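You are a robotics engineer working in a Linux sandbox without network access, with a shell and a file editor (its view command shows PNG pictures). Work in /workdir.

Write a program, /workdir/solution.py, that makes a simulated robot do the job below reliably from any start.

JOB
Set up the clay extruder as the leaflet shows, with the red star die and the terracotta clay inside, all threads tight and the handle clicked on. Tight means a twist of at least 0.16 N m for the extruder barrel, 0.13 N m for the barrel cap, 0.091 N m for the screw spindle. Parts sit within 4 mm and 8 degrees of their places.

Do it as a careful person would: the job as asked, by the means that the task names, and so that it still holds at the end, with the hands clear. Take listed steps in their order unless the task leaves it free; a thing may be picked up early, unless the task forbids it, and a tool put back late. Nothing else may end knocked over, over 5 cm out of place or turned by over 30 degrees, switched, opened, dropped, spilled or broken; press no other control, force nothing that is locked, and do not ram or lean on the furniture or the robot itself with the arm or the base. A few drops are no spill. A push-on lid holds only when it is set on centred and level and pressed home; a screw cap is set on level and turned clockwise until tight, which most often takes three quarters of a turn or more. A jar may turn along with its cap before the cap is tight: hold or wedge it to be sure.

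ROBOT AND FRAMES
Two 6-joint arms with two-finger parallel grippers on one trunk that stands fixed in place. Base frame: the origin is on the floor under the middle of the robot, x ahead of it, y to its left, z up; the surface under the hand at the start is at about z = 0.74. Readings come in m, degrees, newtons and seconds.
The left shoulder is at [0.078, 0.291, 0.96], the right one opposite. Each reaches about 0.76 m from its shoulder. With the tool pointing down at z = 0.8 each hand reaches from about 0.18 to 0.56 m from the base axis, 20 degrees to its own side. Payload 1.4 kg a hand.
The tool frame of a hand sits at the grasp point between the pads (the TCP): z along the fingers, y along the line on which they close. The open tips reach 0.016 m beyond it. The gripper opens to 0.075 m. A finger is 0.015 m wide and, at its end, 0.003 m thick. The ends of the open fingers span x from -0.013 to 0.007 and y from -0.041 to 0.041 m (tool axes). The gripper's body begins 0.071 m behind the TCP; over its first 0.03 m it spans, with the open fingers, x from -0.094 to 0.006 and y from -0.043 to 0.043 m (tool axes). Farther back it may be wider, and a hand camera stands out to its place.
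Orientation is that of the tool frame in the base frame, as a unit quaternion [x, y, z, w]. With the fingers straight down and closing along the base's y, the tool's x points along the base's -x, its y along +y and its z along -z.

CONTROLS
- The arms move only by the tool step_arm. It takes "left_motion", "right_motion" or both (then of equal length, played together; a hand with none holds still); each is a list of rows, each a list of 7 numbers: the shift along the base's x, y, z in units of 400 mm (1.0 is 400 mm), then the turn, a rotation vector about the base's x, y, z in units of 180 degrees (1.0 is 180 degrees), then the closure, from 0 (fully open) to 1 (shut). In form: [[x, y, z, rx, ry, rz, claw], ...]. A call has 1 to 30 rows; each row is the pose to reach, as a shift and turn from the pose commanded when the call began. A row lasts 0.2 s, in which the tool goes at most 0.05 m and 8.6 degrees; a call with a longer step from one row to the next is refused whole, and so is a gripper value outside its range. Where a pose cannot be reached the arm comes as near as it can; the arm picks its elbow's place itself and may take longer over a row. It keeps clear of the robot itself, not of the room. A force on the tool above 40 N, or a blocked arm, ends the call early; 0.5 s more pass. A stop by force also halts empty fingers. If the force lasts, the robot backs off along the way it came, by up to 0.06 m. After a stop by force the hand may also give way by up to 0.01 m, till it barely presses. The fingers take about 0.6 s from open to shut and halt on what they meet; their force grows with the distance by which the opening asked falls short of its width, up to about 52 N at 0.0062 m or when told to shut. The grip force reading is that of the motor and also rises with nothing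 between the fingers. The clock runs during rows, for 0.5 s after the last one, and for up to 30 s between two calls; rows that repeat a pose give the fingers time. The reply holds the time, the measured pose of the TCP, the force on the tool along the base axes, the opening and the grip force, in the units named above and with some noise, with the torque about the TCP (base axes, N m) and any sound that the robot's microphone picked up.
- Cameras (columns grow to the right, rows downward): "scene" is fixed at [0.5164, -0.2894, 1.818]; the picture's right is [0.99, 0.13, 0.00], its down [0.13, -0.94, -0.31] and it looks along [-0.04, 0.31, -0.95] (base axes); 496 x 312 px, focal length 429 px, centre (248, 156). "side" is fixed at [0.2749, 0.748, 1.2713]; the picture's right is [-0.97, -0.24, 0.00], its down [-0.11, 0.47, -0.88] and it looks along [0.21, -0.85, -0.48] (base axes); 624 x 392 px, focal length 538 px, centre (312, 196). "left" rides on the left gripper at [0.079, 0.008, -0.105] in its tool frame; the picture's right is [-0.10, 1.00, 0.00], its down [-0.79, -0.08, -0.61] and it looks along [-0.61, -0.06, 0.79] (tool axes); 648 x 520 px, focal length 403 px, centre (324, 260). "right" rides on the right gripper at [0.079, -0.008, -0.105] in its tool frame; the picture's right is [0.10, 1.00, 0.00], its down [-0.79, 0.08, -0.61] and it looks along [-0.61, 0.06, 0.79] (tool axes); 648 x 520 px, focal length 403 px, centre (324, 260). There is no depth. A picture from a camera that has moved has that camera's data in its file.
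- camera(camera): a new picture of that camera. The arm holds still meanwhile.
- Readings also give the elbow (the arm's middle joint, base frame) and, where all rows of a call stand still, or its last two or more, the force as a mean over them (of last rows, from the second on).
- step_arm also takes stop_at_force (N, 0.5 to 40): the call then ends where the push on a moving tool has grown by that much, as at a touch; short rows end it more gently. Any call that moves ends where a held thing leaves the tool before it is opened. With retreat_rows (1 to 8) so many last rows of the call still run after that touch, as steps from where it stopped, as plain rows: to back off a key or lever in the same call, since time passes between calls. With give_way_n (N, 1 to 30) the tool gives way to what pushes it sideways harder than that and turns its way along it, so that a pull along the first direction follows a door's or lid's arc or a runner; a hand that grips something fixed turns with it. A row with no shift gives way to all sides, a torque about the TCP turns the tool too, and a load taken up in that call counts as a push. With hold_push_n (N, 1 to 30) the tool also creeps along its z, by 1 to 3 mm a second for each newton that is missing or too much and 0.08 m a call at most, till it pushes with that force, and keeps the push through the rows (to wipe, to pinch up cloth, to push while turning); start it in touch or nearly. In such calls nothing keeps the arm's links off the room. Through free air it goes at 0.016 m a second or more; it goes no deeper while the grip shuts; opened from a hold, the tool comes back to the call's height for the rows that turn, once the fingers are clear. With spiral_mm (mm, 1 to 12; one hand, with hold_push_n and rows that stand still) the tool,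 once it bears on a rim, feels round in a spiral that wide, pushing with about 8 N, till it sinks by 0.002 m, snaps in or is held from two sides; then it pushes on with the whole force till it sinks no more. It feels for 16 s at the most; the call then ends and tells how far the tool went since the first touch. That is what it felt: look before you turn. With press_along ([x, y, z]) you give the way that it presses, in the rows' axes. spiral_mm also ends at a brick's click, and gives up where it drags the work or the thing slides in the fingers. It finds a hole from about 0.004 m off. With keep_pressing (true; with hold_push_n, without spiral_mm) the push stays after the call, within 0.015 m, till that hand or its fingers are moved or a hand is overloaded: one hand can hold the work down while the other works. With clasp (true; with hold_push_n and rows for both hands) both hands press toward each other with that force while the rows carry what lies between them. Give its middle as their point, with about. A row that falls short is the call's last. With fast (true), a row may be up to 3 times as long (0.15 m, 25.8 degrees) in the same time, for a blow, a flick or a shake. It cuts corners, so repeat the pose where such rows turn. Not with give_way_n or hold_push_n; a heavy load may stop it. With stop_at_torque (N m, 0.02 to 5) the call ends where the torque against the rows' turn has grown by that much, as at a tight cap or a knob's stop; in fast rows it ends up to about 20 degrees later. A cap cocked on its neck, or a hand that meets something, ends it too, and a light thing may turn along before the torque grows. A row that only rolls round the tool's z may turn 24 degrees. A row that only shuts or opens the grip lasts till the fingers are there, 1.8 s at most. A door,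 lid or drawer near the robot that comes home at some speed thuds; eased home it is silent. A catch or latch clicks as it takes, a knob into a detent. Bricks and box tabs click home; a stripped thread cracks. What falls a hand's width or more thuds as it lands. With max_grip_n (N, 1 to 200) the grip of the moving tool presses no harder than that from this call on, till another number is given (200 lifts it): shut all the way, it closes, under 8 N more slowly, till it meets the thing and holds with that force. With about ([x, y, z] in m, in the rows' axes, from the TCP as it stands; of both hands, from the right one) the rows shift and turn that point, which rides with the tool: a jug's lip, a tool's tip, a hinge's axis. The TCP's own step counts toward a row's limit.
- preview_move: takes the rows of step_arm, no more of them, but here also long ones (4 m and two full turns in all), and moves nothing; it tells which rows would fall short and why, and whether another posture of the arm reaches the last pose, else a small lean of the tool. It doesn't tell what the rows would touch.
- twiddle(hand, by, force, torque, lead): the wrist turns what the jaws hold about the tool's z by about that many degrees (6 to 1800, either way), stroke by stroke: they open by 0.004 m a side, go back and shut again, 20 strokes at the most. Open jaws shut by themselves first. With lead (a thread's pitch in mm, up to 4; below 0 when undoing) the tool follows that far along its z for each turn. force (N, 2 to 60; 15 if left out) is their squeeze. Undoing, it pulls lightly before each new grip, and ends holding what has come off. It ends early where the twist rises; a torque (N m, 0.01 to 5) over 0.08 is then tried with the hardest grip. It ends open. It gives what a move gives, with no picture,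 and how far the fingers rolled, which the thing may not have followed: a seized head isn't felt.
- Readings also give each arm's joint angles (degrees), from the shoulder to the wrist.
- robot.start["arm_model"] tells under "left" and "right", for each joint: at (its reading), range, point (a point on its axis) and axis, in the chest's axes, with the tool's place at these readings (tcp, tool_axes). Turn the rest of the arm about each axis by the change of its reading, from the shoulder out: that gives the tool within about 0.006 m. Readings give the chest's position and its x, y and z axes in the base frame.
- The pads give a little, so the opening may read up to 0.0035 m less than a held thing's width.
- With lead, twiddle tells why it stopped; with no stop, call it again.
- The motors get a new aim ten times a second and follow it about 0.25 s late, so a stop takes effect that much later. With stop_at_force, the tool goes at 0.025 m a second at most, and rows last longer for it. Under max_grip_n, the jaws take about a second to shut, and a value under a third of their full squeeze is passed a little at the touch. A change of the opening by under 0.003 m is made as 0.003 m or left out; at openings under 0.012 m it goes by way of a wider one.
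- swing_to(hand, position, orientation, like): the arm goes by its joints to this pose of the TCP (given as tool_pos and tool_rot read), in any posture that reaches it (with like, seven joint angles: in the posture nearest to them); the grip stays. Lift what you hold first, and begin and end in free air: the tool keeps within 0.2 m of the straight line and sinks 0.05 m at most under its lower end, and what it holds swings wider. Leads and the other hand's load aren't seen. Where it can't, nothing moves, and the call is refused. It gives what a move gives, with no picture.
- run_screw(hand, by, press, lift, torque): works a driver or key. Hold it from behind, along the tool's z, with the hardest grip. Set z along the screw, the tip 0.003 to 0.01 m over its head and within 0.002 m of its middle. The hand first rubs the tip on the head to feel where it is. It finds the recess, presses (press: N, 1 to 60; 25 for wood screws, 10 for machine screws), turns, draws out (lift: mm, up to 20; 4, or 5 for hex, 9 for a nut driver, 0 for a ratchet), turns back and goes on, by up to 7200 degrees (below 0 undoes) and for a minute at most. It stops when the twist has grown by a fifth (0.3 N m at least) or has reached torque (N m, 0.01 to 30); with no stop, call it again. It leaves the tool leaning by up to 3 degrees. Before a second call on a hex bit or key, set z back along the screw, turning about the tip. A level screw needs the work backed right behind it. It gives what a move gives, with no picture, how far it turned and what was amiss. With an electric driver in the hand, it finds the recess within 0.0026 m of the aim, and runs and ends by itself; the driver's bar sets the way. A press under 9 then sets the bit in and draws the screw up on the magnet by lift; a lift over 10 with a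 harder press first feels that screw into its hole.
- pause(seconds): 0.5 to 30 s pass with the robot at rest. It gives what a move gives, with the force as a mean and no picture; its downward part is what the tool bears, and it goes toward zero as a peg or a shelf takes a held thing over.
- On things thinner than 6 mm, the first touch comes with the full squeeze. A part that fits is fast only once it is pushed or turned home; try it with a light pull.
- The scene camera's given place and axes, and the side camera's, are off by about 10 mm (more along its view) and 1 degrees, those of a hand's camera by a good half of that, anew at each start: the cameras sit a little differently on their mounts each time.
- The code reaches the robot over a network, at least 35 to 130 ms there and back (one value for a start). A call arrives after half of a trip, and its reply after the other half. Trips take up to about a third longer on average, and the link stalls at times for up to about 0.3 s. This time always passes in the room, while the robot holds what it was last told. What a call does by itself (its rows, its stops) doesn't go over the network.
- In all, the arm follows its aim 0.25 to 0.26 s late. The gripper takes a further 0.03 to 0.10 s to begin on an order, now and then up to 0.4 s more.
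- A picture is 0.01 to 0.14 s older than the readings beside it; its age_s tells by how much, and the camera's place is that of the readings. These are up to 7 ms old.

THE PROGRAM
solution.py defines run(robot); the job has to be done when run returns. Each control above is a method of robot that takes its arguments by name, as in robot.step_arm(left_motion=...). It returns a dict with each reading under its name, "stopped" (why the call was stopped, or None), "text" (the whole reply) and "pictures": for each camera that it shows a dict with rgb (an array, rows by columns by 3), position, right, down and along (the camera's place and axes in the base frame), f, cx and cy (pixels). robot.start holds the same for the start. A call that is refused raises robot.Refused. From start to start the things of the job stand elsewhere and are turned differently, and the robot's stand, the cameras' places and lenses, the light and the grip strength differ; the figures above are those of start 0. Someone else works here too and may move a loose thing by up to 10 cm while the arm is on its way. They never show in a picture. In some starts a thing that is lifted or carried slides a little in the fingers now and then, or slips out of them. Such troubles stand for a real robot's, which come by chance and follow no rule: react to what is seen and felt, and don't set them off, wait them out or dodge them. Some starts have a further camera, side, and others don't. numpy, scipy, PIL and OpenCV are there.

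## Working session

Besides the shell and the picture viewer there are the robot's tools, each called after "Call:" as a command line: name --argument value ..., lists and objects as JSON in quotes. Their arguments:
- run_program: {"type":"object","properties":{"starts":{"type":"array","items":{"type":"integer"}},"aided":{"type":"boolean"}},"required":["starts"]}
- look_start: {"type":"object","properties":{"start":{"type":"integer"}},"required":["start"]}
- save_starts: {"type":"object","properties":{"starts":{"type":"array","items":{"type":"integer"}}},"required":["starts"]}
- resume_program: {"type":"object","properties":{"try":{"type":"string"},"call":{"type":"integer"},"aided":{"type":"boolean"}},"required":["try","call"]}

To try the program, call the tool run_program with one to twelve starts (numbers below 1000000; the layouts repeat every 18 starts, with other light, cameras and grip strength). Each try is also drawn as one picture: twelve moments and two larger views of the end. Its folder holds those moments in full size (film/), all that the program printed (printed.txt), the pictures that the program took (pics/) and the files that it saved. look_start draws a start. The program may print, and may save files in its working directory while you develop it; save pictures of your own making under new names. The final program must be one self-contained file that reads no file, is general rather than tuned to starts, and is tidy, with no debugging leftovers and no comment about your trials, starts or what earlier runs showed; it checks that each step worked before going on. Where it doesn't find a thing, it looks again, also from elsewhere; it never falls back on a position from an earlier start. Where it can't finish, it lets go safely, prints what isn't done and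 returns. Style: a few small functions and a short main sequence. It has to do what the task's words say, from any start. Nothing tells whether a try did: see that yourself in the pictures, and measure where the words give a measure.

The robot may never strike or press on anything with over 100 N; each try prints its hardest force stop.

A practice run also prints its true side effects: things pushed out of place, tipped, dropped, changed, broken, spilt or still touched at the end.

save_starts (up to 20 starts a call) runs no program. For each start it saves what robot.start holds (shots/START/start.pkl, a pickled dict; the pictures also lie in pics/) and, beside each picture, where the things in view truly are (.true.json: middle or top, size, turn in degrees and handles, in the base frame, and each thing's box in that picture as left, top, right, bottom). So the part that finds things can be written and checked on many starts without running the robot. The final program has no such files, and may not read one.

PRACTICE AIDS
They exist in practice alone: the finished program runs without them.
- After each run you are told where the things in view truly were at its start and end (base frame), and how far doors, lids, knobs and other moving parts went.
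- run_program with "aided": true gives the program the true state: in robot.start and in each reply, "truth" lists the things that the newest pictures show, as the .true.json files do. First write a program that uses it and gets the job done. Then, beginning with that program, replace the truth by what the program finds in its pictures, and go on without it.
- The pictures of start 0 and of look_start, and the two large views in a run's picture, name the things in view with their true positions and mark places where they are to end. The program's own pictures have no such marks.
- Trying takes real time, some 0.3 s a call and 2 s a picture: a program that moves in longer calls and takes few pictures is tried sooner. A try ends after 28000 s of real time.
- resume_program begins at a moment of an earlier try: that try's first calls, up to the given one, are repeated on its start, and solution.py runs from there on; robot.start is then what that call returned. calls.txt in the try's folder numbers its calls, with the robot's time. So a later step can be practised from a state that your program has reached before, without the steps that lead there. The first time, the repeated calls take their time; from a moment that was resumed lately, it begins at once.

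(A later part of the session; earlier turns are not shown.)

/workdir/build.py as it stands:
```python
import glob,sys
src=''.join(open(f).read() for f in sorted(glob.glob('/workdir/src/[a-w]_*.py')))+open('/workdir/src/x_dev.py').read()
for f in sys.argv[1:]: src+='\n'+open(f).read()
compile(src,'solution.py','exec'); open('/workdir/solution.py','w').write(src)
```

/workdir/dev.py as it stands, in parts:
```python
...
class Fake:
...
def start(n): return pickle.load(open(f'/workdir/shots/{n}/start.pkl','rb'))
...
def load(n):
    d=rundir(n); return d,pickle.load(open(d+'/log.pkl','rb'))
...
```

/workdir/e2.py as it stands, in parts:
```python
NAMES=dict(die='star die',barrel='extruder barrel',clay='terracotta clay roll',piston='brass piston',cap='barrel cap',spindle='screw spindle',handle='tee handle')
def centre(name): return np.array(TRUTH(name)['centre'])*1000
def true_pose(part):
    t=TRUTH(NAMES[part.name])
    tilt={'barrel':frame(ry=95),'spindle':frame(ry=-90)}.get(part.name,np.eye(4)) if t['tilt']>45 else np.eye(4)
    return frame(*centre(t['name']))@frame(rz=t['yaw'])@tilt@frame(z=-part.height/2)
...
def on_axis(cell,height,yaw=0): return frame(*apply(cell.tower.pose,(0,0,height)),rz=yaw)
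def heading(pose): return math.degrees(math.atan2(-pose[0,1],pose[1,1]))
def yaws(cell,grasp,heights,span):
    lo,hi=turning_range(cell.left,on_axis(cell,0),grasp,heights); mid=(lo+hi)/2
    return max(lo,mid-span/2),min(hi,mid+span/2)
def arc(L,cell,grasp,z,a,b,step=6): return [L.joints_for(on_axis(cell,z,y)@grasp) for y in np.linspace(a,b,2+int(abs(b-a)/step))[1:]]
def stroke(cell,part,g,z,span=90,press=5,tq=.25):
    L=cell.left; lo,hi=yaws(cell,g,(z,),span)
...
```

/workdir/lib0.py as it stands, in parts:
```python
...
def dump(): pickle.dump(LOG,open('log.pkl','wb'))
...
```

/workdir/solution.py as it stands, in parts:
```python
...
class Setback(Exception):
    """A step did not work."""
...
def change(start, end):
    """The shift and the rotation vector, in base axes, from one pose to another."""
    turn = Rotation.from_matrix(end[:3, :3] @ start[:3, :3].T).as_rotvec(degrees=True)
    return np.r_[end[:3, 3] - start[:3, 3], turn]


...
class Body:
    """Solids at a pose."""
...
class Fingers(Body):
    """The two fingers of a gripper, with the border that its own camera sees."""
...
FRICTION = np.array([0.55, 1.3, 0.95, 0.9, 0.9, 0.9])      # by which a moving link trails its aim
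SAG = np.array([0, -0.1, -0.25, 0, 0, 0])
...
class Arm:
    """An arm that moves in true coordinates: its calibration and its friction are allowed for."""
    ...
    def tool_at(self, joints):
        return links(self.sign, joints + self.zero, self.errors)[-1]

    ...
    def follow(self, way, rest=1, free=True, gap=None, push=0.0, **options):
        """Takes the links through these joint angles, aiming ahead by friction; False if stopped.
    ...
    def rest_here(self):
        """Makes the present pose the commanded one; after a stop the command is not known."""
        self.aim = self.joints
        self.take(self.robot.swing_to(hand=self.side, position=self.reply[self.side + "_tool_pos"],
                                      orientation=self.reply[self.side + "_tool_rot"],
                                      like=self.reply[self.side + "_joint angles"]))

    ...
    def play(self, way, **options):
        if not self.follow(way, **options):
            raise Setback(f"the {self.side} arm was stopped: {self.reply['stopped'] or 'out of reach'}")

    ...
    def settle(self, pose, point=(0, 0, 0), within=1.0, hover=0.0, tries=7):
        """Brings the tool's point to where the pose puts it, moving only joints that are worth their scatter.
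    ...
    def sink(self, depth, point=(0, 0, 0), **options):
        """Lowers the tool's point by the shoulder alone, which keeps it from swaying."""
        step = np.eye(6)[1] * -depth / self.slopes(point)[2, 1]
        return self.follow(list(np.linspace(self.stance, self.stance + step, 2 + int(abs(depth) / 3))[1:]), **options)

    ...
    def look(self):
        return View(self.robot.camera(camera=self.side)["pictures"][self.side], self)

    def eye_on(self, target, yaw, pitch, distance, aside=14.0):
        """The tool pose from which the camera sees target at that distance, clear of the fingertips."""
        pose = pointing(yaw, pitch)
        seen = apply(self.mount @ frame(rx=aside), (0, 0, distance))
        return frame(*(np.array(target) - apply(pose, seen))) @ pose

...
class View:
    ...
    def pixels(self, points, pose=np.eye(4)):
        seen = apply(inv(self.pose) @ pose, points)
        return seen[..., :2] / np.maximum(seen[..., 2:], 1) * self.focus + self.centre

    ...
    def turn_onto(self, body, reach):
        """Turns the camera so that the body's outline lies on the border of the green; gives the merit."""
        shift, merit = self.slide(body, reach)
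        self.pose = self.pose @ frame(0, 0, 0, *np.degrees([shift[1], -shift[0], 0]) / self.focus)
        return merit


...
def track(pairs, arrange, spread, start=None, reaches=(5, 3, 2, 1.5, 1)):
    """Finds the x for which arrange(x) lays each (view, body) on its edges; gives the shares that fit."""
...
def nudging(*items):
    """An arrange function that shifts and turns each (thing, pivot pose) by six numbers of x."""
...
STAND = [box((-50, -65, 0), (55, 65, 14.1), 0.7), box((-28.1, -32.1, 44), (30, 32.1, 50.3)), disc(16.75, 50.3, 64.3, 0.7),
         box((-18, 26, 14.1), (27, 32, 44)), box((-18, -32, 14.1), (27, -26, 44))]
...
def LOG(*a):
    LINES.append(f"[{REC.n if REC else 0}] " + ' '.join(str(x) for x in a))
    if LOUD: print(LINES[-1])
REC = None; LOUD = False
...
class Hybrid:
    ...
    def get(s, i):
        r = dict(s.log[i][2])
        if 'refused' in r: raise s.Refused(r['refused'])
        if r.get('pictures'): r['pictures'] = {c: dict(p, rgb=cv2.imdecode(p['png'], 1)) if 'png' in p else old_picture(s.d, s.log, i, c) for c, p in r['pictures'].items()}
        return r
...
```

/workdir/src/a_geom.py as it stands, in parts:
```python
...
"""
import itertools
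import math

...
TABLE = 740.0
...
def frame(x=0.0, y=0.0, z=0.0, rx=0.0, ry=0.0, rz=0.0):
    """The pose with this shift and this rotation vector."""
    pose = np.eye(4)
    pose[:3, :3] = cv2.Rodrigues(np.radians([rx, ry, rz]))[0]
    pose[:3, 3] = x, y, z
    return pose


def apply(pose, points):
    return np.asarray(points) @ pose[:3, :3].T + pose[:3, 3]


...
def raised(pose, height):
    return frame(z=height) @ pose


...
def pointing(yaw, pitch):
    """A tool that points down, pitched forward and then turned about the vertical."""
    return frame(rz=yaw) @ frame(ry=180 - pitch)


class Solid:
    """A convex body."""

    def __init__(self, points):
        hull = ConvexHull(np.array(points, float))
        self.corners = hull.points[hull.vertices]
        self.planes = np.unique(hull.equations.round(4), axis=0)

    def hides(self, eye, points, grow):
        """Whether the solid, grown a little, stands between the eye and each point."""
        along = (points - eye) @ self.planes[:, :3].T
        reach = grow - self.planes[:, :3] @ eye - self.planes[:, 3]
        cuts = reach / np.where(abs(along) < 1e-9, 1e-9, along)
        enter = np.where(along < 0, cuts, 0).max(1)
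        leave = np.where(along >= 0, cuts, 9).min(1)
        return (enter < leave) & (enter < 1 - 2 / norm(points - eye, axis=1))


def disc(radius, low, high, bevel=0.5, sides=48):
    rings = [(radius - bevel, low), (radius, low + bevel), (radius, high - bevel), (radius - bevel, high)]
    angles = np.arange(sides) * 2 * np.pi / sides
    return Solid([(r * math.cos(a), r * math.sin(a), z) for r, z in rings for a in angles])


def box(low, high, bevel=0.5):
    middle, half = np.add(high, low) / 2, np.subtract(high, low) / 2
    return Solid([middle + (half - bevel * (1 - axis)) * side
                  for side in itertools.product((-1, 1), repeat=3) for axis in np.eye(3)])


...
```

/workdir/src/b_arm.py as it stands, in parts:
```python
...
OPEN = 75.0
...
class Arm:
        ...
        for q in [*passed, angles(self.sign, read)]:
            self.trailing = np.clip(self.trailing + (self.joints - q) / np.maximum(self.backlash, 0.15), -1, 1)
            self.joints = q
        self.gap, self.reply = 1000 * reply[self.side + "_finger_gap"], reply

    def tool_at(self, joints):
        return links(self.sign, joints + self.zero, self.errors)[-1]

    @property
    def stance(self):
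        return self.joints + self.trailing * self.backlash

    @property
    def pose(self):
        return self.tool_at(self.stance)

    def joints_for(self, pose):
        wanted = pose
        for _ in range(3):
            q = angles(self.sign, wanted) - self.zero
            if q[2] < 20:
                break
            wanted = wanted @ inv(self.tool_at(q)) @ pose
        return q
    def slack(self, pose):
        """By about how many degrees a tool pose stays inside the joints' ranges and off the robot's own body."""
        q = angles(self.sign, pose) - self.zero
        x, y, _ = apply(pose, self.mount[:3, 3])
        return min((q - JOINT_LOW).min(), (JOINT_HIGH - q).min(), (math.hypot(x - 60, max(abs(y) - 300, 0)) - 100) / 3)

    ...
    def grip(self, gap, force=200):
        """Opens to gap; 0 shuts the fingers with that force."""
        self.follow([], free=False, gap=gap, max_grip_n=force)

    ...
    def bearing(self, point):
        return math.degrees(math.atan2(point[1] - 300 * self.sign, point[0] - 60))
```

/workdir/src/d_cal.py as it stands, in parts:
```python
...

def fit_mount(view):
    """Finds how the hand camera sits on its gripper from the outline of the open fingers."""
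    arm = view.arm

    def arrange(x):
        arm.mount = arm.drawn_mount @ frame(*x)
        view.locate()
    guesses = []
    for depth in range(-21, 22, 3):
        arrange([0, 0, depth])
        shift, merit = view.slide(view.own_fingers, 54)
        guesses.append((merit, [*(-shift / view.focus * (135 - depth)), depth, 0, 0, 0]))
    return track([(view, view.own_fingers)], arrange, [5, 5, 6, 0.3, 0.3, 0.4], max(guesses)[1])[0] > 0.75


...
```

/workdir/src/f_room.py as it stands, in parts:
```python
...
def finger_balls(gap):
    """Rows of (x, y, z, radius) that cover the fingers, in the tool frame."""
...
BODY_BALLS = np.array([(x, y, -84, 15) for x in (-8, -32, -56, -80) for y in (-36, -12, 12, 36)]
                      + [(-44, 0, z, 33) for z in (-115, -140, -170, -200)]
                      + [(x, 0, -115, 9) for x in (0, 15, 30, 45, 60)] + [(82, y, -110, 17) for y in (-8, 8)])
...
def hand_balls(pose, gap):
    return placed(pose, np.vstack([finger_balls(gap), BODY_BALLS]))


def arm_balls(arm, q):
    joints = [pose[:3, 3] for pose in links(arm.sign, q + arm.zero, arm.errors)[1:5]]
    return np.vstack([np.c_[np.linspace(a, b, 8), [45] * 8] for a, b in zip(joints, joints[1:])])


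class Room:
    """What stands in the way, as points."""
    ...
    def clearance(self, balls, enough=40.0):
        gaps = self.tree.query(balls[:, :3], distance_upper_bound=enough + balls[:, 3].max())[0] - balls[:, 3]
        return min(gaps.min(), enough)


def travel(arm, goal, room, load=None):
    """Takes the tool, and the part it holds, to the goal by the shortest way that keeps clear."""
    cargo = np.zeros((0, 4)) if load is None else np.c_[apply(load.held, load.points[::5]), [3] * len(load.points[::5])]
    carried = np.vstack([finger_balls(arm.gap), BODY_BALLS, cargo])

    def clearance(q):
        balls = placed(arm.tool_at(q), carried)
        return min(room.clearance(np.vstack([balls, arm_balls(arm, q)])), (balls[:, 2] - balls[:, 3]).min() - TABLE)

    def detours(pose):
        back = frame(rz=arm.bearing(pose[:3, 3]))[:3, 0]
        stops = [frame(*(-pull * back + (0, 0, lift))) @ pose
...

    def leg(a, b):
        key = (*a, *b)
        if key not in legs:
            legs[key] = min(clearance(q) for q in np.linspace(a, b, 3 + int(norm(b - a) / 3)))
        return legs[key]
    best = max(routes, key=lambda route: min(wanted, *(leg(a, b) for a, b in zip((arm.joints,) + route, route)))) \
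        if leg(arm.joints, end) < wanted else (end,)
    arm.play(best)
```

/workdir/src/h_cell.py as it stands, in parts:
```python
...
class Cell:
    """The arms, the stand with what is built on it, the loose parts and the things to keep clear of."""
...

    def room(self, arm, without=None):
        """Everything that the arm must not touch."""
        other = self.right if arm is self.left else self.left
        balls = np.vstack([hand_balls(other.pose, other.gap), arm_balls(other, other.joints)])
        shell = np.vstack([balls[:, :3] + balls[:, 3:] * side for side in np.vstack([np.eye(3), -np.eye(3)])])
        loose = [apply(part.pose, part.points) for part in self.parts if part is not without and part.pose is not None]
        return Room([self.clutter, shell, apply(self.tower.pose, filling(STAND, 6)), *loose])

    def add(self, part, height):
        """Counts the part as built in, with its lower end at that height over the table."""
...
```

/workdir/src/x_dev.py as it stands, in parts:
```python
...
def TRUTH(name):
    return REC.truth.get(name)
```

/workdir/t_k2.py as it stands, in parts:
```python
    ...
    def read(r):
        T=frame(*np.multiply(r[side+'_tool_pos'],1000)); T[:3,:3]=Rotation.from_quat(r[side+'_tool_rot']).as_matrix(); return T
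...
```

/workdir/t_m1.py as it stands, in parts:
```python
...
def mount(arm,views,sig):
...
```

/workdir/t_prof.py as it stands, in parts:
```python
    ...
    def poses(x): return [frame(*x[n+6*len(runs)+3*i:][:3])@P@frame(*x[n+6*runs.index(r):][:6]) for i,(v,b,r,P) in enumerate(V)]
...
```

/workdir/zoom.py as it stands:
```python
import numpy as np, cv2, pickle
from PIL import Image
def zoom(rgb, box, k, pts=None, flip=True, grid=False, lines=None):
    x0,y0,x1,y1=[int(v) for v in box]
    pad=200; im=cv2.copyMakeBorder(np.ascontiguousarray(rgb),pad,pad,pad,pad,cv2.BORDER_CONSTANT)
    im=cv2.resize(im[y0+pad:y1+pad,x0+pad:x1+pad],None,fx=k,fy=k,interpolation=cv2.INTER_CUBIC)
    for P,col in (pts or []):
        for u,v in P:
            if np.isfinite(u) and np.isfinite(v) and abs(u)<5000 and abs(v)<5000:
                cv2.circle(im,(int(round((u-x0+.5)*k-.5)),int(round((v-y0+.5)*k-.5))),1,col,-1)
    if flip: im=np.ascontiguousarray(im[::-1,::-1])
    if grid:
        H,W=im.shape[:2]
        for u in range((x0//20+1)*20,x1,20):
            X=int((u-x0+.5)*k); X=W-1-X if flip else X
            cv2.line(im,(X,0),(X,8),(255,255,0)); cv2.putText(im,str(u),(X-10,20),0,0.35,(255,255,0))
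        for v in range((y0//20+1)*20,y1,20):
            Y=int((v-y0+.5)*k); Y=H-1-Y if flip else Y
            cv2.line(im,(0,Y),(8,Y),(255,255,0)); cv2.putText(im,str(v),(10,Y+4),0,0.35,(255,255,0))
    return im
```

```bash
cd /workdir; python3 - <<'E'
s=open('src/d_cal.py').read()
a=s.index('STAND = '); b=s.index('def fit_mount')
s=s[:a]+'''STAND = [box((-50, -65, 1.6), (55, 65, 15.7), 0.7), box((-28.1, -32.1, 45.6), (30, 32.1, 51.9)),
         disc(16.75, 51.9, 65.9, 0.7), box((-18, 26, 15.7), (27, 32, 45.6)), box((-18, -32, 15.7), (27, -26, 45.6))]


'''+s[b:]
open('src/d_cal.py','w').write(s)
E
cat > src/e_parts.py <<'E'
# ---------------------------------------------------------------- parts

class Part(Body):
    """A part. Its frame has the origin in the middle of its lower end, and z upward as it is built in.

    tilts: the ways it can lie on the table. width, force: of the grip. pinch: the point of the tool
    that goes to the height hold on its axis. entry, landing, seat: how high over the table its lower
    end is when it meets the rim, when it has gone in, and when it is home.
    thread: pitch of the tool and hold for screwing, and the twist in N m that it is drawn up to.
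    """

    def __init__(self, name, solids, tilts, width, force, pinch, hold, entry, landing, seat, thread=None):
        super().__init__(solids)
        self.name, self.width, self.force, self.thread = name, width, force, thread
        self.pinch, self.hold = np.array(pinch, float), hold
        self.entry, self.landing, self.seat = entry, landing, seat
        corners = np.vstack([solid.corners for solid in solids])
        self.height, self.radius = corners[:, 2].max(), norm(corners[:, :2], axis=1).max()
        self.round = np.ptp(corners[:, 0]) < 1.2 * np.ptp(corners[:, 1])
        self.rests = [frame(ry=tilt) @ frame(z=-self.height / 2) for tilt in tilts]
        self.rests = [raised(rest, TABLE - apply(rest, corners)[:, 2].min()) for rest in self.rests]
        self.points = filling(solids)
        self.held = None

    @property
    def middle(self):
        return apply(self.pose, (0, 0, self.height / 2))

    def grasp(self, pitch, hold=None):
        """The tool's pose in the part's frame when it pinches the axis."""
        return frame(z=hold or self.hold) @ pointing(0, pitch) @ frame(*-self.pinch)


def filling(solids, step=4.0):
    """Points that fill the solids."""
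    found = []
    for solid in solids:
        low, high = solid.corners.min(0), solid.corners.max(0)
        axes = [np.linspace(a + 0.5, b - 0.5, math.ceil((b - a) / step) + 1) for a, b in zip(low, high)]
        grid = np.stack(np.meshgrid(*axes), -1).reshape(-1, 3)
        found.append(grid[(grid @ solid.planes[:, :3].T + solid.planes[:, 3]).max(1) < 1])
    return np.vstack(found)


def kit():
    """The parts in the leaflet's order."""
    return [
        Part("die", [disc(12.8, 0, 13, 0.6)], [0], 25.6, 20, (2, 0, 12), 9.5, 66, 61.7, 61.7),
        Part("barrel", [disc(21.3, 0, 22.3), disc(15, 22.3, 95, 1.4)], [95], 30, 45, (0, 0, 6), 56, 66, 62.5, 56.7,
             (45, 70, 0.32)),
        Part("clay", [disc(10, 0, 49.5, 1.5)], [0], 20, 5, (1, 0, 10), 39, 152, 130, 75),
        Part("piston", [disc(10.7, 0, 22, 1.2)], [0], 21.4, 20, (2, 0, 12), 17.5, 152, 143, 125),
        Part("cap", [disc(19.4, 0, 22)], [0], 38.8, 45, (1, 0, 9), 12, 152, 148, 142, (45, 12, 0.28)),
        Part("spindle", [disc(3.5, 0, 51.5, 0.8), disc(13.1, 51.5, 67), disc(3.5, 67, 79, 0.8)], [90], 26, 45,
             (0, 0, 9), 59, 164, 155, 135, (55, 59, 0.2)),
        Part("handle", [disc(11.5, 0, 12), box((-42, -11, 12), (42, 11, 24), 2.3)], [0], 22, 45, (1, 0, 10), 17,
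             214, 208, 202),
    ]
E
cat > src/g_plan.py <<'E'
# ---------------------------------------------------------------- choosing grasps

PITCHES = [-45, -30, -15, 0, 15, 25, 30, 35, 40, 45, 50, 60, 65, 75, 90, 105, 120, 135, 150]
RISE = 45.0   # a part is approached from this far above

Grasp = collections.namedtuple("Grasp", "mark pitch twist pose")   # pose: of the part, once it is squeezed


def rating(arm, pose, gap, room):
    """How good a tool pose at the table is: above 0 it can be used, and 1 is ample."""
    if pose[2, 2] > -0.6:
        return -1.0
    marks = [(arm.slack(pose) - 1) / 10]
    if min(marks) > 0:
        balls = hand_balls(pose, gap)
        low = balls[:, 2] - balls[:, 3] - TABLE
        marks += [(low.min() - 2) * 5, (low[-len(BODY_BALLS):].min() - 4) / 12, (arm.slack(raised(pose, RISE)) - 1) / 10]
    if min(marks) > 0:
        marks += [(min(room.clearance(balls + (0, 0, up, 0)) for up in (0, 15, 30)) - 2) / 12]
    return min(1.0, *marks)


def opening(part, twist=0):
    return min(OPEN, part.width + 20 + abs(twist))


def grasps(arm, part, pose, room, pitches=PITCHES, plain=False):
    """The best grasp at each pitch for the part at that pose; plain leaves out the slanted ones."""
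    free = part.round and abs(pose[2, 2]) > 0.7
    spins = range(0, 360, 30 if plain else 10) if free else (0, 180) if plain or not part.round else range(0, 360, 15)
    middle, best = apply(pose, (0, 0, part.hold)), {}
    tools = {pitch: part.grasp(pitch) for pitch in pitches}
    for twist, spin in itertools.product((0,) if free or plain else (0, -20, 20, -35, 35), spins):
        turned = frame(*middle, rz=twist) @ frame(*-middle) @ pose @ frame(rz=spin)
        for pitch in pitches:
            tool = turned @ tools[pitch]
            askew = abs((heading(tool) - arm.bearing(middle) + 180) % 360 - 180)
            worth = (1 - abs(twist) / 50) * (1 - abs(tool[2, 1])) * (1 - askew / 2000)
            so_far = best[pitch].mark if pitch in best else 0
            mark = worth > so_far and worth * rating(arm, tool, opening(part, twist), room)
            if mark > so_far:
                best[pitch] = Grasp(mark, pitch, twist, turned)
    return best


def turning_range(arm, axis, grasp, heights, span=110):
    """The least and the greatest yaw, at most span apart, at which a grasp reaches these heights on the axis."""
    ahead = round(arm.bearing(axis))
    yaws = [yaw for yaw in range(ahead - 55, ahead + 56, 5)
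            if all(arm.slack(frame(*axis + (0, 0, z), rz=yaw) @ grasp) > 5 for z in heights)]
    if not yaws:
        return None
    spare = max(yaws[-1] - yaws[0] - span, 0) / 2
    return yaws[0] + spare, yaws[-1] - spare


def building_pitches(cell, part):
    """The pitches at which the left hand can build the part in, and how well each suits that."""
    suits = {}
    for pitch in (p for p in PITCHES if 25 <= p <= 90):
        yaws = turning_range(cell.left, cell.axis, part.grasp(pitch), (part.landing - 5, part.entry + 25))
        if yaws:
            suits[pitch] = min(1, np.ptp(yaws) / (80 if part.thread else 30)) - pitch / 2000
    return suits


def building_grasp(cell, part, pose, room, suits, plain=False):
    options = [grasp._replace(mark=grasp.mark * suits[pitch])
               for pitch, grasp in grasps(cell.left, part, pose, room, suits, plain).items()]
    return max(options, key=lambda grasp: grasp.mark, default=Grasp(0, 0, 0, None))


def staging(cell, part, suits):
    """How to lay the part where the left hand can take it well: (mark, arm, grasp, new pose)."""
    arms = [(arm, cell.room(arm, part)) for arm in (cell.left, cell.right)]
    takes = [grasps(arm, part, part.pose, room) for arm, room in arms]
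    spots = [(x, y) for x in range(300, 521, 40) for y in range(-120, 441, 40)]
    reach = max(part.radius, part.height / 2)
    spare = {spot: arms[0][1].clearance(np.array([[*spot, TABLE + 10, reach]]), 60) for spot in spots}
    spots.sort(key=lambda spot: norm(np.subtract(spot, (370, part.middle[1] / 2 + 30))) / 6 - spare[spot])
    best = (0, None, None, None)
    for spot, rest in itertools.product([spot for spot in spots if spare[spot] > 20][:14], part.rests):
        for yaw in (0,) if part.round and abs(rest[2, 2]) > 0.7 else range(0, 360, 30):
            pose = frame(*spot, rz=yaw) @ rest
            then = building_grasp(cell, part, pose, arms[0][1], suits, True).mark
            for (arm, room), take in zip(arms, takes):
                pitches = [pitch for pitch in take if min(take[pitch].mark, then) > best[0] / 0.9]
                for pitch, put in grasps(arm, part, pose, room, pitches, True).items():
                    mark = take[pitch].mark * min(put.mark, then)
                    if mark > best[0]:
                        best = (mark, arm, take[pitch], put.pose)
    return best


E
python3 - <<'E'
s=open('/workdir/src/a_geom.py').read()
s=s.replace("import itertools\n","import collections\nimport itertools\n")
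s=s.replace('''class Solid:''','''def heading(pose):
    """The yaw of a tool pose."""
    return math.degrees(math.atan2(-pose[0, 1], pose[1, 1]))


class Solid:''')
open('/workdir/src/a_geom.py','w').write(s)
s=open('/workdir/src/h_cell.py').read()
s=s.replace('''    def room(self''','''    @property
    def axis(self):
        return self.tower.pose[:3, 3]

    def on_axis(self, height, yaw=0.0):
        return frame(*self.axis + (0, 0, height), rz=yaw)

    def room(self''').replace('64.3','65.9')
open('/workdir/src/h_cell.py','w').write(s)
E
cat > t_plan.py <<'E'
from dev import *
import json,time
exec(open('e2.py').read().split('def setup')[0])
STANDS={**{k:(510,50) for k in(0,4,16)},1:(560,50),7:(560,50),2:(510,250),15:(510,250),**{k:(510,150) for k in(3,10,11,12,13,14)},5:(460,300),8:(460,300),6:(510,100),17:(510,100),9:(560,100)}
def truth_of(n):
    T={}
    for f in glob.glob(f'shots/{n}/pics/*.true.json'):
        for t in json.load(open(f))['things']: T[t['name']]=t
    return T
def fake_cell(n):
    global TRUTH
    T=truth_of(n); TRUTH=T.get
    cell=Cell(Fake(start(n))); cell.tower.pose=frame(*STANDS[n%18],TABLE)
    for a in (cell.left,cell.right):
        a.home=a.joints_for(frame(270,400*a.sign,980)@pointing(10*a.sign,0)); a.joints=a.home
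    for p in cell.parts: p.pose=true_pose(p) if NAMES[p.name] in T else None
    cl=[]
    for k,t in T.items():
        if k not in NAMES.values() and k!='extruder stand' and 'leaflet' not in k:
            h=np.array(t['size'])*500; cl.append(apply(frame(*centre(k),rz=t['yaw']),filling([box(-h,h)],6)))
    cell.clutter=np.vstack(cl); return cell
if __name__=='__main__':
  for n in map(int,sys.argv[1:]):
    cell=fake_cell(n); L,R=cell.left,cell.right; out=[]; t0=time.time()
    for part in cell.parts:
        if part.pose is None: out.append(part.name+'?'); continue
        suits=building_pitches(cell,part); g=building_grasp(cell,part,part.pose,cell.room(L,part),suits)
        s=f"{part.name[:3]} {g.mark:.1f}@{g.pitch}"
        if g.mark<.6:
            m,arm,take,pose=staging(cell,part,suits)
            s+=f" >{m:.1f}"+(f"{arm.side[0]}@{take.pitch}/{take.twist} {apply(pose,(0,0,part.height/2))[:2].round().astype(int)}" if arm else '')
        out.append(s); cell.add(part,part.seat)
    print(n,' | '.join(out),round(time.time()-t0),'s',flush=True)
E
(python3 t_plan.py 0 1 2 3 4 5 6 7 8 > /tmp/p1 & python3 t_plan.py 9 10 11 12 13 14 15 16 17 > /tmp/p2; wait); cat /tmp/p1 /tmp/p2
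```

```text
0 die 1.0@25 | bar 0.0@0 >0.3l@-45/20 [300 360] | cla 1.0@25 | pis 1.0@45 | cap 0.0@0 >1.0r@40/0 [380 -80] | spi 0.0@0 >0.9r@90/0 [380 -80] | han 1.0@30 13 s
1 die 1.0@40 | bar 0.3@60 >0.5l@-45/0 [300 240] | cla 1.0@40 | pis 1.0@30 | cap 1.0@35 | spi 0.0@0 >0.7r@135/0 [340 -80] | han 0.9@40 10 s
2 die 1.0@25 | bar 0.0@0 >0.6l@135/-20 [300 160] | cla 1.0@25 | pis 1.0@50 | cap 0.0@0 >1.0r@45/0 [340   0] | spi 0.6@90 >0.6l@90/0 [340 160] | han 1.0@25 13 s
3 die 1.0@25 | bar 0.0@50 >0.5l@-45/0 [300 240] | cla 1.0@30 | pis 0.0@0 >1.0r@45/0 [340   0] | cap 1.0@40 | spi 0.5@90 >0.5l@90/20 [340 200] | han 0.9@25 12 s
4 die 1.0@25 | bar 0.7@90 | cla 1.0@30 | pis 1.0@25 | cap 1.0@30 | spi 0.0@0 >0.0 | han 0.9@50 6 s
5 die 1.0@25 | bar 0.0@75 >0.2l@-45/0 [300 360] | cla 1.0@25 | pis 1.0@25 | cap 1.0@25 | spi 0.9@60 | han 1.0@45 5 s
6 die 1.0@25 | bar 0.3@90 >0.4l@120/0 [340  40] | cla 1.0@45 | pis 0.2@50 >0.9r@50/0 [380  40] | cap 1.0@25 | spi 0.9@90 | han 1.0@25 8 s
7 die 1.0@25 | bar 0.9@60 | cla 1.0@50 | pis 1.0@30 | cap 1.0@35 | spi 0.0@0 >0.9l@-45/0 [380 120] | han 0.0@0 >1.0r@40/0 [380   0] 11 s
8 die 1.0@25 | bar 0.9@60 | cla 1.0@25 | pis 1.0@25 | cap 1.0@25 | spi 0.0@0 >0.7l@120/0 [380 120] | han 1.0@30 5 s
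9 die 1.0@25 | bar 0.0@0 >0.9l@135/0 [380 200] | cla 1.0@30 | pis 1.0@40 | cap 1.0@30 | spi 0.0@0 >0.3l@135/35 [380 120] | han 1.0@35 11 s
10 die 1.0@25 | bar 0.0@0 >1.0l@120/0 [340 280] | cla 1.0@40 | pis 1.0@25 | cap 0.4@45 >1.0r@45/0 [380   0] | spi 0.9@50 | han 1.0@25 9 s
11 die 1.0@25 | bar 0.0@0 >0.9l@120/0 [300  80] | cla 1.0@25 | pis 1.0@25 | cap 1.0@25 | spi 0.3@50 >0.9l@-45/0 [340 120] | han 1.0@45 13 s
12 die 1.0@25 | bar 0.7@90 | cla 1.0@25 | pis 1.0@25 | cap 1.0@25 | spi 0.0@0 >0.3l@135/35 [340 120] | han 0.5@45 >0.5l@45/20 [380   0] 14 s
13 die 1.0@25 | bar 0.9@65 | cla 1.0@25 | pis 1.0@25 | cap 0.0@0 >1.0r@40/0 [380   0] | spi 0.1@75 >0.9r@105/0 [380   0] | han 0.4@50 >0.4l@50/20 [340  80] 17 s
14 die 1.0@25 | bar 0.7@90 | cla 1.0@25 | pis 0.0@0 >1.0r@45/0 [380 -40] | cap 1.0@25 | spi 0.0@0 >0.9r@90/0 [380 -80] | han 1.0@25 7 s
15 die 1.0@25 | bar 0.9@65 | cla 1.0@30 | pis 1.0@25 | cap 1.0@25 | spi 0.1@50 >0.9l@-45/0 [340 200] | han 0.0@0 >0.6r@45/-20 [380   0] 11 s
16 die 1.0@25 | bar 0.9@90 | cla 1.0@25 | pis 0.0@0 >1.0r@35/0 [420 -80] | cap 0.0@0 >1.0r@45/0 [420 -80] | spi 0.9@90 | han 0.9@30 5 s
17 die 1.0@25 | bar 0.0@0 >1.0l@120/0 [340 360] | cla 1.0@25 | pis 1.0@25 | cap 1.0@25 | spi 0.0@0 >0.5l@-45/-20 [340  80] | han 1.0@30 10 s
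```

```bash
cd /workdir; sed -i 's/^PITCHES = .*/PITCHES = [*range(-135, 16, 15), 25, 30, 35, 40, 45, 50, 60, 65, 75, 90, 105, 120, 130, 135, 150]/' src/g_plan.py
cat > src/i_handling.py <<'E'
# ---------------------------------------------------------------- taking and laying down

def park(cell, arm):
    if norm(arm.joints - arm.home) > 8:
        travel(arm, arm.tool_at(arm.home), cell.room(arm))


def find_in_hand(arm, part, view):
    """Fits the held part to the picture, wherever between the fingers it has slid."""
    pivot, fits = arm.pose @ frame(*part.pinch), []
    for slide, turn in [(0, 0), (6, 0), (-6, 0), (0, 10), (0, -10), (11, 0), (0, 22), (0, -22)]:
        part.pose = pivot @ frame(ry=turn) @ inv(pivot) @ arm.pose @ part.held @ frame(z=-slide)
        share = track([(view, part)], nudging((part, pivot)), [2.5, 0.7, 2.5, 1, 5, 1], reaches=(8, 5, 3, 2, 1.5, 1))[0]
        fits.append((share, part.pose))
        if share > 0.85:
            break
    share, part.pose = max(fits, key=lambda fit: fit[0])
    LOG('in hand', round(share, 2), len(fits), change(part.held, inv(arm.pose) @ part.pose).round(1), 'gap', round(arm.gap, 1))
    if share < 0.5 or arm.gap < part.width - 6:
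        raise Setback(f"the {part.name} is not in the hand")
    part.held = inv(arm.pose) @ part.pose


def pick(cell, arm, part, grasp):
    """Looks at the part from close by, takes it and lifts it."""
    LOG('PICK', part.name, arm.side, round(grasp.mark, 2), grasp.pitch, grasp.twist, 't', arm.reply['t'])
    park(cell, cell.other(arm))
    planned, hand = part.pose, part.grasp(grasp.pitch)
    travel(arm, raised(grasp.pose @ hand, RISE), cell.room(arm), gap=opening(part, grasp.twist))
    if not confirm(arm.look(), part):
        raise Setback(f"the {part.name} is not where it was")
    shift = change(planned, part.pose)
    LOG('  pregrasp', shift.round(1))
    goal = part.pose @ inv(planned) @ grasp.pose @ hand
    arm.move(raised(goal, 14))
    arm.settle(raised(goal, 12), part.pinch, 2.5, tries=2)
    arm.move(goal)
    arm.settle(goal, part.pinch, 1.5, tries=4)
    LOG('  miss', change(goal, arm.pose).round(1))
    arm.grip(0, part.force)
    if abs(arm.gap - part.width + 1.5) > 4:
        raise Setback(f"the fingers missed the {part.name}")
    part.held = frame(*(inv(arm.pose) @ goal)[:3, 3] * [1, 0, 1]) @ inv(hand)
    arm.move(raised(goal, RISE))
    find_in_hand(arm, part, arm.look())
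    TLOG(cell, part)


def let_go(arm, part):
    """Opens the fingers and draws them back."""
    arm.grip(opening(part))
    part.held = None
    arm.move(arm.pose @ frame(z=-20), raised(arm.pose @ frame(z=-35), 20))


def lay_down(cell, arm, part, pose):
    goal = pose @ inv(part.held)
    travel(arm, raised(goal, RISE), cell.room(arm, part), part)
    arm.move(raised(goal, 10))
    arm.move(raised(goal, -1), free=False, pace=6)
    arm.play([arm.stance], free=False, push=1.5)
    LOG('  laid', change(goal, arm.pose).round(1), arm.reply[arm.side + '_force'])
    part.pose = pose
    arm.grip(opening(part))
    part.held = None
    arm.move(raised(arm.pose, RISE))
    confirm(arm.look(), part)
    TLOG(cell, part)


def fetch(cell, part):
    """Gets the part into the left hand, held fit for building; lays it elsewhere first if need be."""
    suits = building_pitches(cell, part)
    for moves in range(4):
        grasp = building_grasp(cell, part, part.pose, cell.room(cell.left, part), suits)
        if grasp.mark < 0.5 - 0.2 * moves or not grasp.mark:
            mark, arm, take, pose = staging(cell, part, suits)
            if mark > 1.5 * grasp.mark:
                pick(cell, arm, part, take)
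                lay_down(cell, arm, part, pose)
                continue
        if grasp.mark:
            pick(cell, cell.left, part, grasp)
            return grasp.pitch
    raise Setback(f"no way to take the {part.name}")


E
cat > src/j_building.py <<'E'
# ---------------------------------------------------------------- building

def watch(cell, height, poses):
    """Takes the right camera to where it sees the tower from the side, clear of these left tool poses."""
    left, right, target = cell.left, cell.right, cell.axis + (0, 0, height)
    busy = Room([np.vstack([hand_balls(p, left.gap), arm_balls(left, left.joints_for(p))])[:, :3] for p in poses])
    room, options = cell.room(right), []
    for yaw, pitch, distance in itertools.product((0, 15, 30, 45), (0, 10, 20, 30, 40), (300, 350, 400, 450, 520)):
        pose = right.eye_on(target, right.bearing(target) + yaw, pitch, distance)
        if right.slack(pose) > 5 and pose[2, 3] > TABLE + 90 and room.clearance(hand_balls(pose, right.gap)) > 25:
            sight = target - apply(pose, right.mount[:3, 3])
            apart = math.degrees(math.atan2(sight[1], sight[0])) - left.bearing(target)
            balls = np.vstack([hand_balls(pose, right.gap), arm_balls(right, right.joints_for(pose))])
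            mark = busy.clearance(balls, 120) / 10 - abs(apart - 85) / 20 - abs(pitch - 10) / 10 - distance / 100
            options.append((mark, pose))
    travel(right, max(options, key=lambda option: option[0])[1], room)


def two_views(cell, part):
    """Pictures of the tower from both hands, and the tower moved to where they show it."""
    left, tower = cell.left, cell.tower
    views = left.look(), cell.right.look()
    views[1].screens.append(Fingers(left.pose, left.gap))
    views[1].turn_onto(tower, 24)
    for view in views:
        view.screens += [part, tower]
    return views


def gauge(cell, part):
    """Measures how the held part and the tower stand to each other."""
    left, tower = cell.left, cell.tower
    part.pose = left.pose @ part.held
    h0, t0 = part.held, tower.pose  # LOG
    views = two_views(cell, part)
    if track([(views[0], part)], lambda x: None, [1], reaches=(1.5,))[0] < 0.6:
        find_in_hand(left, part, views[0])
    arrange = nudging((part, left.pose @ frame(*part.pinch)), (tower, tower.pose), (views[1], cell.on_axis(cell.top)))
    shares = track([(view, body) for view in views for body in (part, tower)], arrange,
                   [1.5, 0.7, 1.5, 1, 3, 1, 2, 2, 2, 0, 0, 1, 3, 3, 3, 0.4, 0.4, 0.4], reaches=(6, 4, 3, 2, 1.5, 1))
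    part.held = inv(left.pose) @ part.pose
    LOG('gauge', np.round(shares, 2), 'held', change(h0, part.held).round(1), 'tower', change(t0, tower.pose)[[0, 1, 2, 5]].round(1), 'rel', REL(cell, part))
    TLOG(cell, part)


def measure(cell, part, height):
    """The shift and turn of the released part from the tower's foot."""
    tower = cell.tower
    t0 = tower.pose  # LOG
    part.pose = cell.on_axis(height)
    views = two_views(cell, part)
    move = nudging((tower, tower.pose), (views[1], cell.on_axis(cell.top)))

    def arrange(x):
        move(x[:12])
        part.pose = cell.on_axis(height) @ frame(*x[12:])
    shares = track([(view, body) for view in views for body in (part, tower)], arrange,
                   [2, 2, 2, 0, 0, 1, 3, 3, 3, 0.4, 0.4, 0.4, 1, 1, 2, 1.5, 1.5, 0], reaches=(6, 4, 3, 2, 1.5, 1))
    LOG('measure', np.round(shares, 2), 'tower', change(t0, tower.pose)[[0, 1, 2, 5]].round(1), 'part', change(cell.on_axis(0), part.pose).round(1))
    TLOG(cell, part)
    return change(cell.on_axis(0), part.pose)


def over(cell, part, height, yaw):
    """The tool pose, at that yaw, that holds the part upright on the tower's axis."""
    return cell.on_axis(height, yaw - heading(inv(part.held))) @ inv(part.held)


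def held_height(cell, part):
    return (cell.left.pose @ part.held)[2, 3] - cell.axis[2]


def set_on(cell, part, yaws):
    """Brings the held part over the tower, centres it and lowers it until it has gone in."""
    left, yaw = cell.left, yaws[1]
    travel(left, over(cell, part, part.entry + 22, yaw), cell.room(left, part), part)
    part.pose = left.pose @ part.held
    watch(cell, part.entry + 10, [over(cell, part, part.entry, turn) for turn in yaws])
    gauge(cell, part)
    for _ in range(4):
        left.move(over(cell, part, part.entry + 8, yaw))
        gauge(cell, part)
        left.settle(over(cell, part, part.entry, yaw), part.held[:3, 3], 0.8, 6)
        LOG('  settled', REL(cell, part))
        left.sink(held_height(cell, part) - max(part.landing - 2, part.entry - 7), free=False)
        LOG('  sunk', REL(cell, part), left.reply['left_force'])
        left.move(over(cell, part, part.landing, yaw), pace=4, free=False, push=2)
        LOG('  landed', REL(cell, part), left.reply['left_force'])
        gauge(cell, part)
        if held_height(cell, part) < (part.entry + part.landing) / 2 + 0.5:
            return
    raise Setback(f"the {part.name} does not go in")


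def arc(cell, hand, height, start, end):
    """The joint angles that take a grasp round the tower's axis."""
    yaws = np.linspace(start, end, 2 + int(abs(end - start) / 7.5))[1:]
    return [cell.left.joints_for(cell.on_axis(height, yaw) @ hand) for yaw in yaws]


def stroke(cell, part, hand, height, yaws, idle):
    """Takes a new grip and turns the part clockwise; gives the angle, or None if it is tight."""
    left, (low, yaw) = cell.left, yaws
    left.play(arc(cell, hand, height, heading(left.pose), yaw), gap=opening(part) + 5)
    left.settle(cell.on_axis(height, yaw) @ hand, part.pinch, 2, tries=3)
    SLOG(cell, part, '  back', hand, height)
    twist, gap = 1, 0
    while twist > 0.07 and yaw > low + 8:
        yaw -= 4
        left.play(arc(cell, hand, height, yaw, yaw), free=False, gap=gap, push=PUSH, max_grip_n=200)
        SLOG(cell, part, '  probe', hand, height)
        idle += [left.reply["left_moment"][2]] * (gap == 0)
        twist, gap = left.reply["left_moment"][2] - np.median(idle), None
        if twist > part.thread[2]:
            return None
    done = left.follow(arc(cell, hand, height, yaw, low), free=False, push=PUSH, stop_at_torque=part.thread[2] * 0.6)
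    SLOG(cell, part, 'stroke', hand, height)
    angle = yaws[1] - heading(left.pose)
    if not done:
        left.grip(opening(part) + 5)
        left.rest_here()
    return angle


def screw_down(cell, part, yaws):
    """Turns the part, which the left hand has just set on, until it is tight."""
    left, height = cell.left, held_height(cell, part)
    left.play(arc(cell, inv(cell.on_axis(0)) @ over(cell, part, 0, 0), height, *yaws[::-1]), free=False, push=3)
    LOG('first', REL(cell, part), left.reply['left_force'], left.reply['left_moment'])
    left.grip(opening(part) + 5)
    part.held, hand = None, part.grasp(*part.thread[:2])
    height = measure(cell, part, height)[2]
    yaws = turning_range(left, cell.axis, hand, (part.seat, part.landing), 100)
    left.move(cell.on_axis(height, np.clip(heading(left.pose), *yaws)) @ hand)
    idle = [0.15]
    for count in range(1, 60):
        SAVE(cell, f'{part.name}{count}')
        angle = stroke(cell, part, hand, height, yaws, idle)
        if angle is None:
            return height
        height -= angle / 360 * 2
        if count % 4 == 0:
            left.grip(opening(part) + 5)
            height = measure(cell, part, height)[2]
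    raise Setback(f"the {part.name} does not get tight")


E
python3 - <<'E'
s=open('/workdir/src/f_room.py').read()
s=s.replace('''def travel(arm, goal, room, load=None):
    """Takes the tool, and the part it holds, to the goal by the shortest way that keeps clear."""''','''def travel(arm, goal, room, load=None, gap=None):
    """Takes the tool, and the part it holds, to the goal by the shortest way that keeps clear."""''')
s=s.replace("carried = np.vstack([finger_balls(arm.gap),","carried = np.vstack([finger_balls(gap or arm.gap),")
s=s.replace("    arm.play(best)\n","    arm.play(best, gap=gap)\n")
open('/workdir/src/f_room.py','w').write(s)
s=open('/workdir/src/h_cell.py').read()
s=s.replace('''    def room(self, arm, without=None):
        """Everything that the arm must not touch."""
        other = self.right if arm is self.left else self.left
''','''    def other(self, arm):
        return self.right if arm is self.left else self.left

    def room(self, arm, without=None):
        """Everything that the arm must not touch."""
        other = self.other(arm)
''')
open('/workdir/src/h_cell.py','w').write(s)
s=open('/workdir/src/j_building.py').read()
s=s.replace("building\n\ndef watch","building\n\nPUSH = 8.0   # N; bearing down keeps the loose stand from turning along\n\n\ndef watch")
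open('/workdir/src/j_building.py','w').write(s)
E
cat > e5.py <<'E'
NAMES=dict(die='star die',barrel='extruder barrel',clay='terracotta clay roll',piston='brass piston',cap='barrel cap',spindle='screw spindle',handle='tee handle')
def centre(name): return np.array(TRUTH(name)['centre'])*1000
def true_pose(part):
    t=TRUTH(NAMES[part.name])
    tilt={'barrel':frame(ry=95),'spindle':frame(ry=-90)}.get(part.name,np.eye(4)) if t['tilt']>45 else np.eye(4)
    return frame(*centre(t['name']))@frame(rz=t['yaw'])@tilt@frame(z=-part.height/2)
def TLOG(cell,part):
    t=TRUTH(NAMES[part.name]); st=TRUTH('extruder stand')
    if not t or not st: return
    d=centre(t['name'])-centre('extruder stand')+(2.5,0,33-part.height/2)
    if norm(d[:2])<30: LOG('   TRUTH',part.name,d.round(1),t['yaw'],t['tilt'],'stand',centre('extruder stand')[:2],st['yaw'])
    else: LOG('   TRUTH',part.name,centre(t['name']),t['yaw'],t['tilt'],'model',part.middle.round(1))
def REL(cell,part):
    p=cell.left.pose@part.held; return np.r_[change(cell.tower.pose,p)[:3],p[:2,2]*57.3,heading(cell.left.pose)].round(1)
def SLOG(cell,part,tag,g,z):
    L=cell.left; r=L.reply; h=heading(L.pose); t=TRUTH(NAMES[part.name]); st=TRUTH('extruder stand')
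    LOG(tag,'t',r['t'],round(h,1),change(cell.on_axis(z,h)@g,L.pose)[:3].round(1),'gap',round(L.gap,1),'F',r['left_force'],'Mz',r['left_moment'][2],'STOP'*bool(r['stopped']),*(('z',round(t['centre'][2]*1000-740-part.height/2,1),t['yaw'],t['tilt'],'stand',centre('extruder stand')[:2],st['yaw']) if t and st else ()))
def SAVE(cell,tag):
    S=dict(arms=[{k:v for k,v in a.__dict__.items() if k not in('robot',)} for a in (cell.left,cell.right)],parts=[(p.pose,p.held) for p in cell.parts],built={p.name:p.seat for p in cell.built},tower=cell.tower.pose,clutter=cell.clutter,truth=REC.truth,n=REC.n)
    pickle.dump(S,open(f'ck_{tag}.pkl','wb')); LOG('CHECKPOINT',tag,REC.n)
def restore(robot,f):
    S=pickle.load(open(f,'rb')); cell=Cell.__new__(Cell); cell.robot=robot; arms=[]
    for d in S['arms']:
        a=Arm.__new__(Arm); a.load=np.zeros(6); a.reply=robot.start; a.__dict__.update(d); a.robot=robot; arms.append(a)
    cell.left,cell.right=arms; cell.tower=Body(STAND,S['tower']); cell.parts=kit(); cell.built=[]; cell.top=65.9; cell.clutter=S['clutter']
    for p,(pose,held) in zip(cell.parts,S['parts']):
        p.pose,p.held=pose,held
        if p.name in S['built']: cell.add(p,S['built'][p.name])
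    REC.truth=dict(S['truth'],**REC.truth)
    return cell
E
cat > m6.py <<'E'
def confirm(view,part):
    p0=part.pose; shift,merit=view.slide(part,40); mid=part.middle
    depth=apply(inv(view.pose),mid)[2]; ray=view.pose[:3,:3]@np.r_[(view.pixels(mid)+shift-view.centre)/view.focus,1]
    part.pose=frame(*(view.pose[:3,3]+ray*(mid[2]-view.pose[2,3])/ray[2]-mid))@p0
    share=track([(view,part)],nudging((part,frame(*part.middle))),[5,5,2,.01,.01,8],reaches=(8,5,3,2,1.5,1))[0]
    LOG('confirm',round(share,2),shift,round(merit,2)); return share>.6
def build_in(cell,part):
    L=cell.left; pitch=fetch(cell,part)
    yaws=turning_range(L,cell.axis,part.grasp(pitch),(part.landing-5,part.entry+25),70 if part.thread else 0)
    SAVE(cell,part.name+'_held'); set_on(cell,part,yaws)
    if part.thread: z=screw_down(cell,part,yaws)
    else:
        z=held_height(cell,part); q=L.joints_for(over(cell,part,z-3,yaws[1]))
        for F in range(4,40,4):
            L.follow([q],free=False,push=F,max_grip_n=200); LOG('press',F,REL(cell,part),L.reply['left_force'],[l for l in L.reply['text'].split('\n') if 'click' in l or 'sound' in l]); TLOG(cell,part)
            if 'click' in L.reply['text']: break
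        z=held_height(cell,part)
    let_go(L,part); cell.add(part,measure(cell,part,z)[2]); SAVE(cell,part.name)
def main(robot):
    cell=restore(robot,'/workdir/runs/019_start8/ck_piston.pkl'); L,R=cell.left,cell.right
    L.take(robot.pause(seconds=.5)); L.rest_here(); L.leads=np.array([SAG+FRICTION,SAG-FRICTION])
    cell.tower.pose=raised(cell.tower.pose,-1.6); cell.tower.solids=list(STAND); B=cell.built; cell.built=[]; cell.top=65.9
    for p,k in zip(B,kit()): cell.add(p,k.seat)
    die,barrel,clay,piston,cap,spindle,handle=cell.parts
    build_in(cell,cap)
    build_in(cell,spindle)
    handle.entry=cell.top; handle.landing=cell.top-5; handle.seat=cell.top-12
    build_in(cell,handle)
E
python3 build.py e5.py m6.py; python3 - <<'E'
# dry run against a simple kinematic fake to catch typos
import re
src=open('/workdir/solution.py').read()
import pyflakes.api
E
```

```text
Traceback (most recent call last):
  File "<stdin>", line 4, in <module>
ModuleNotFoundError: No module named 'pyflakes'
```

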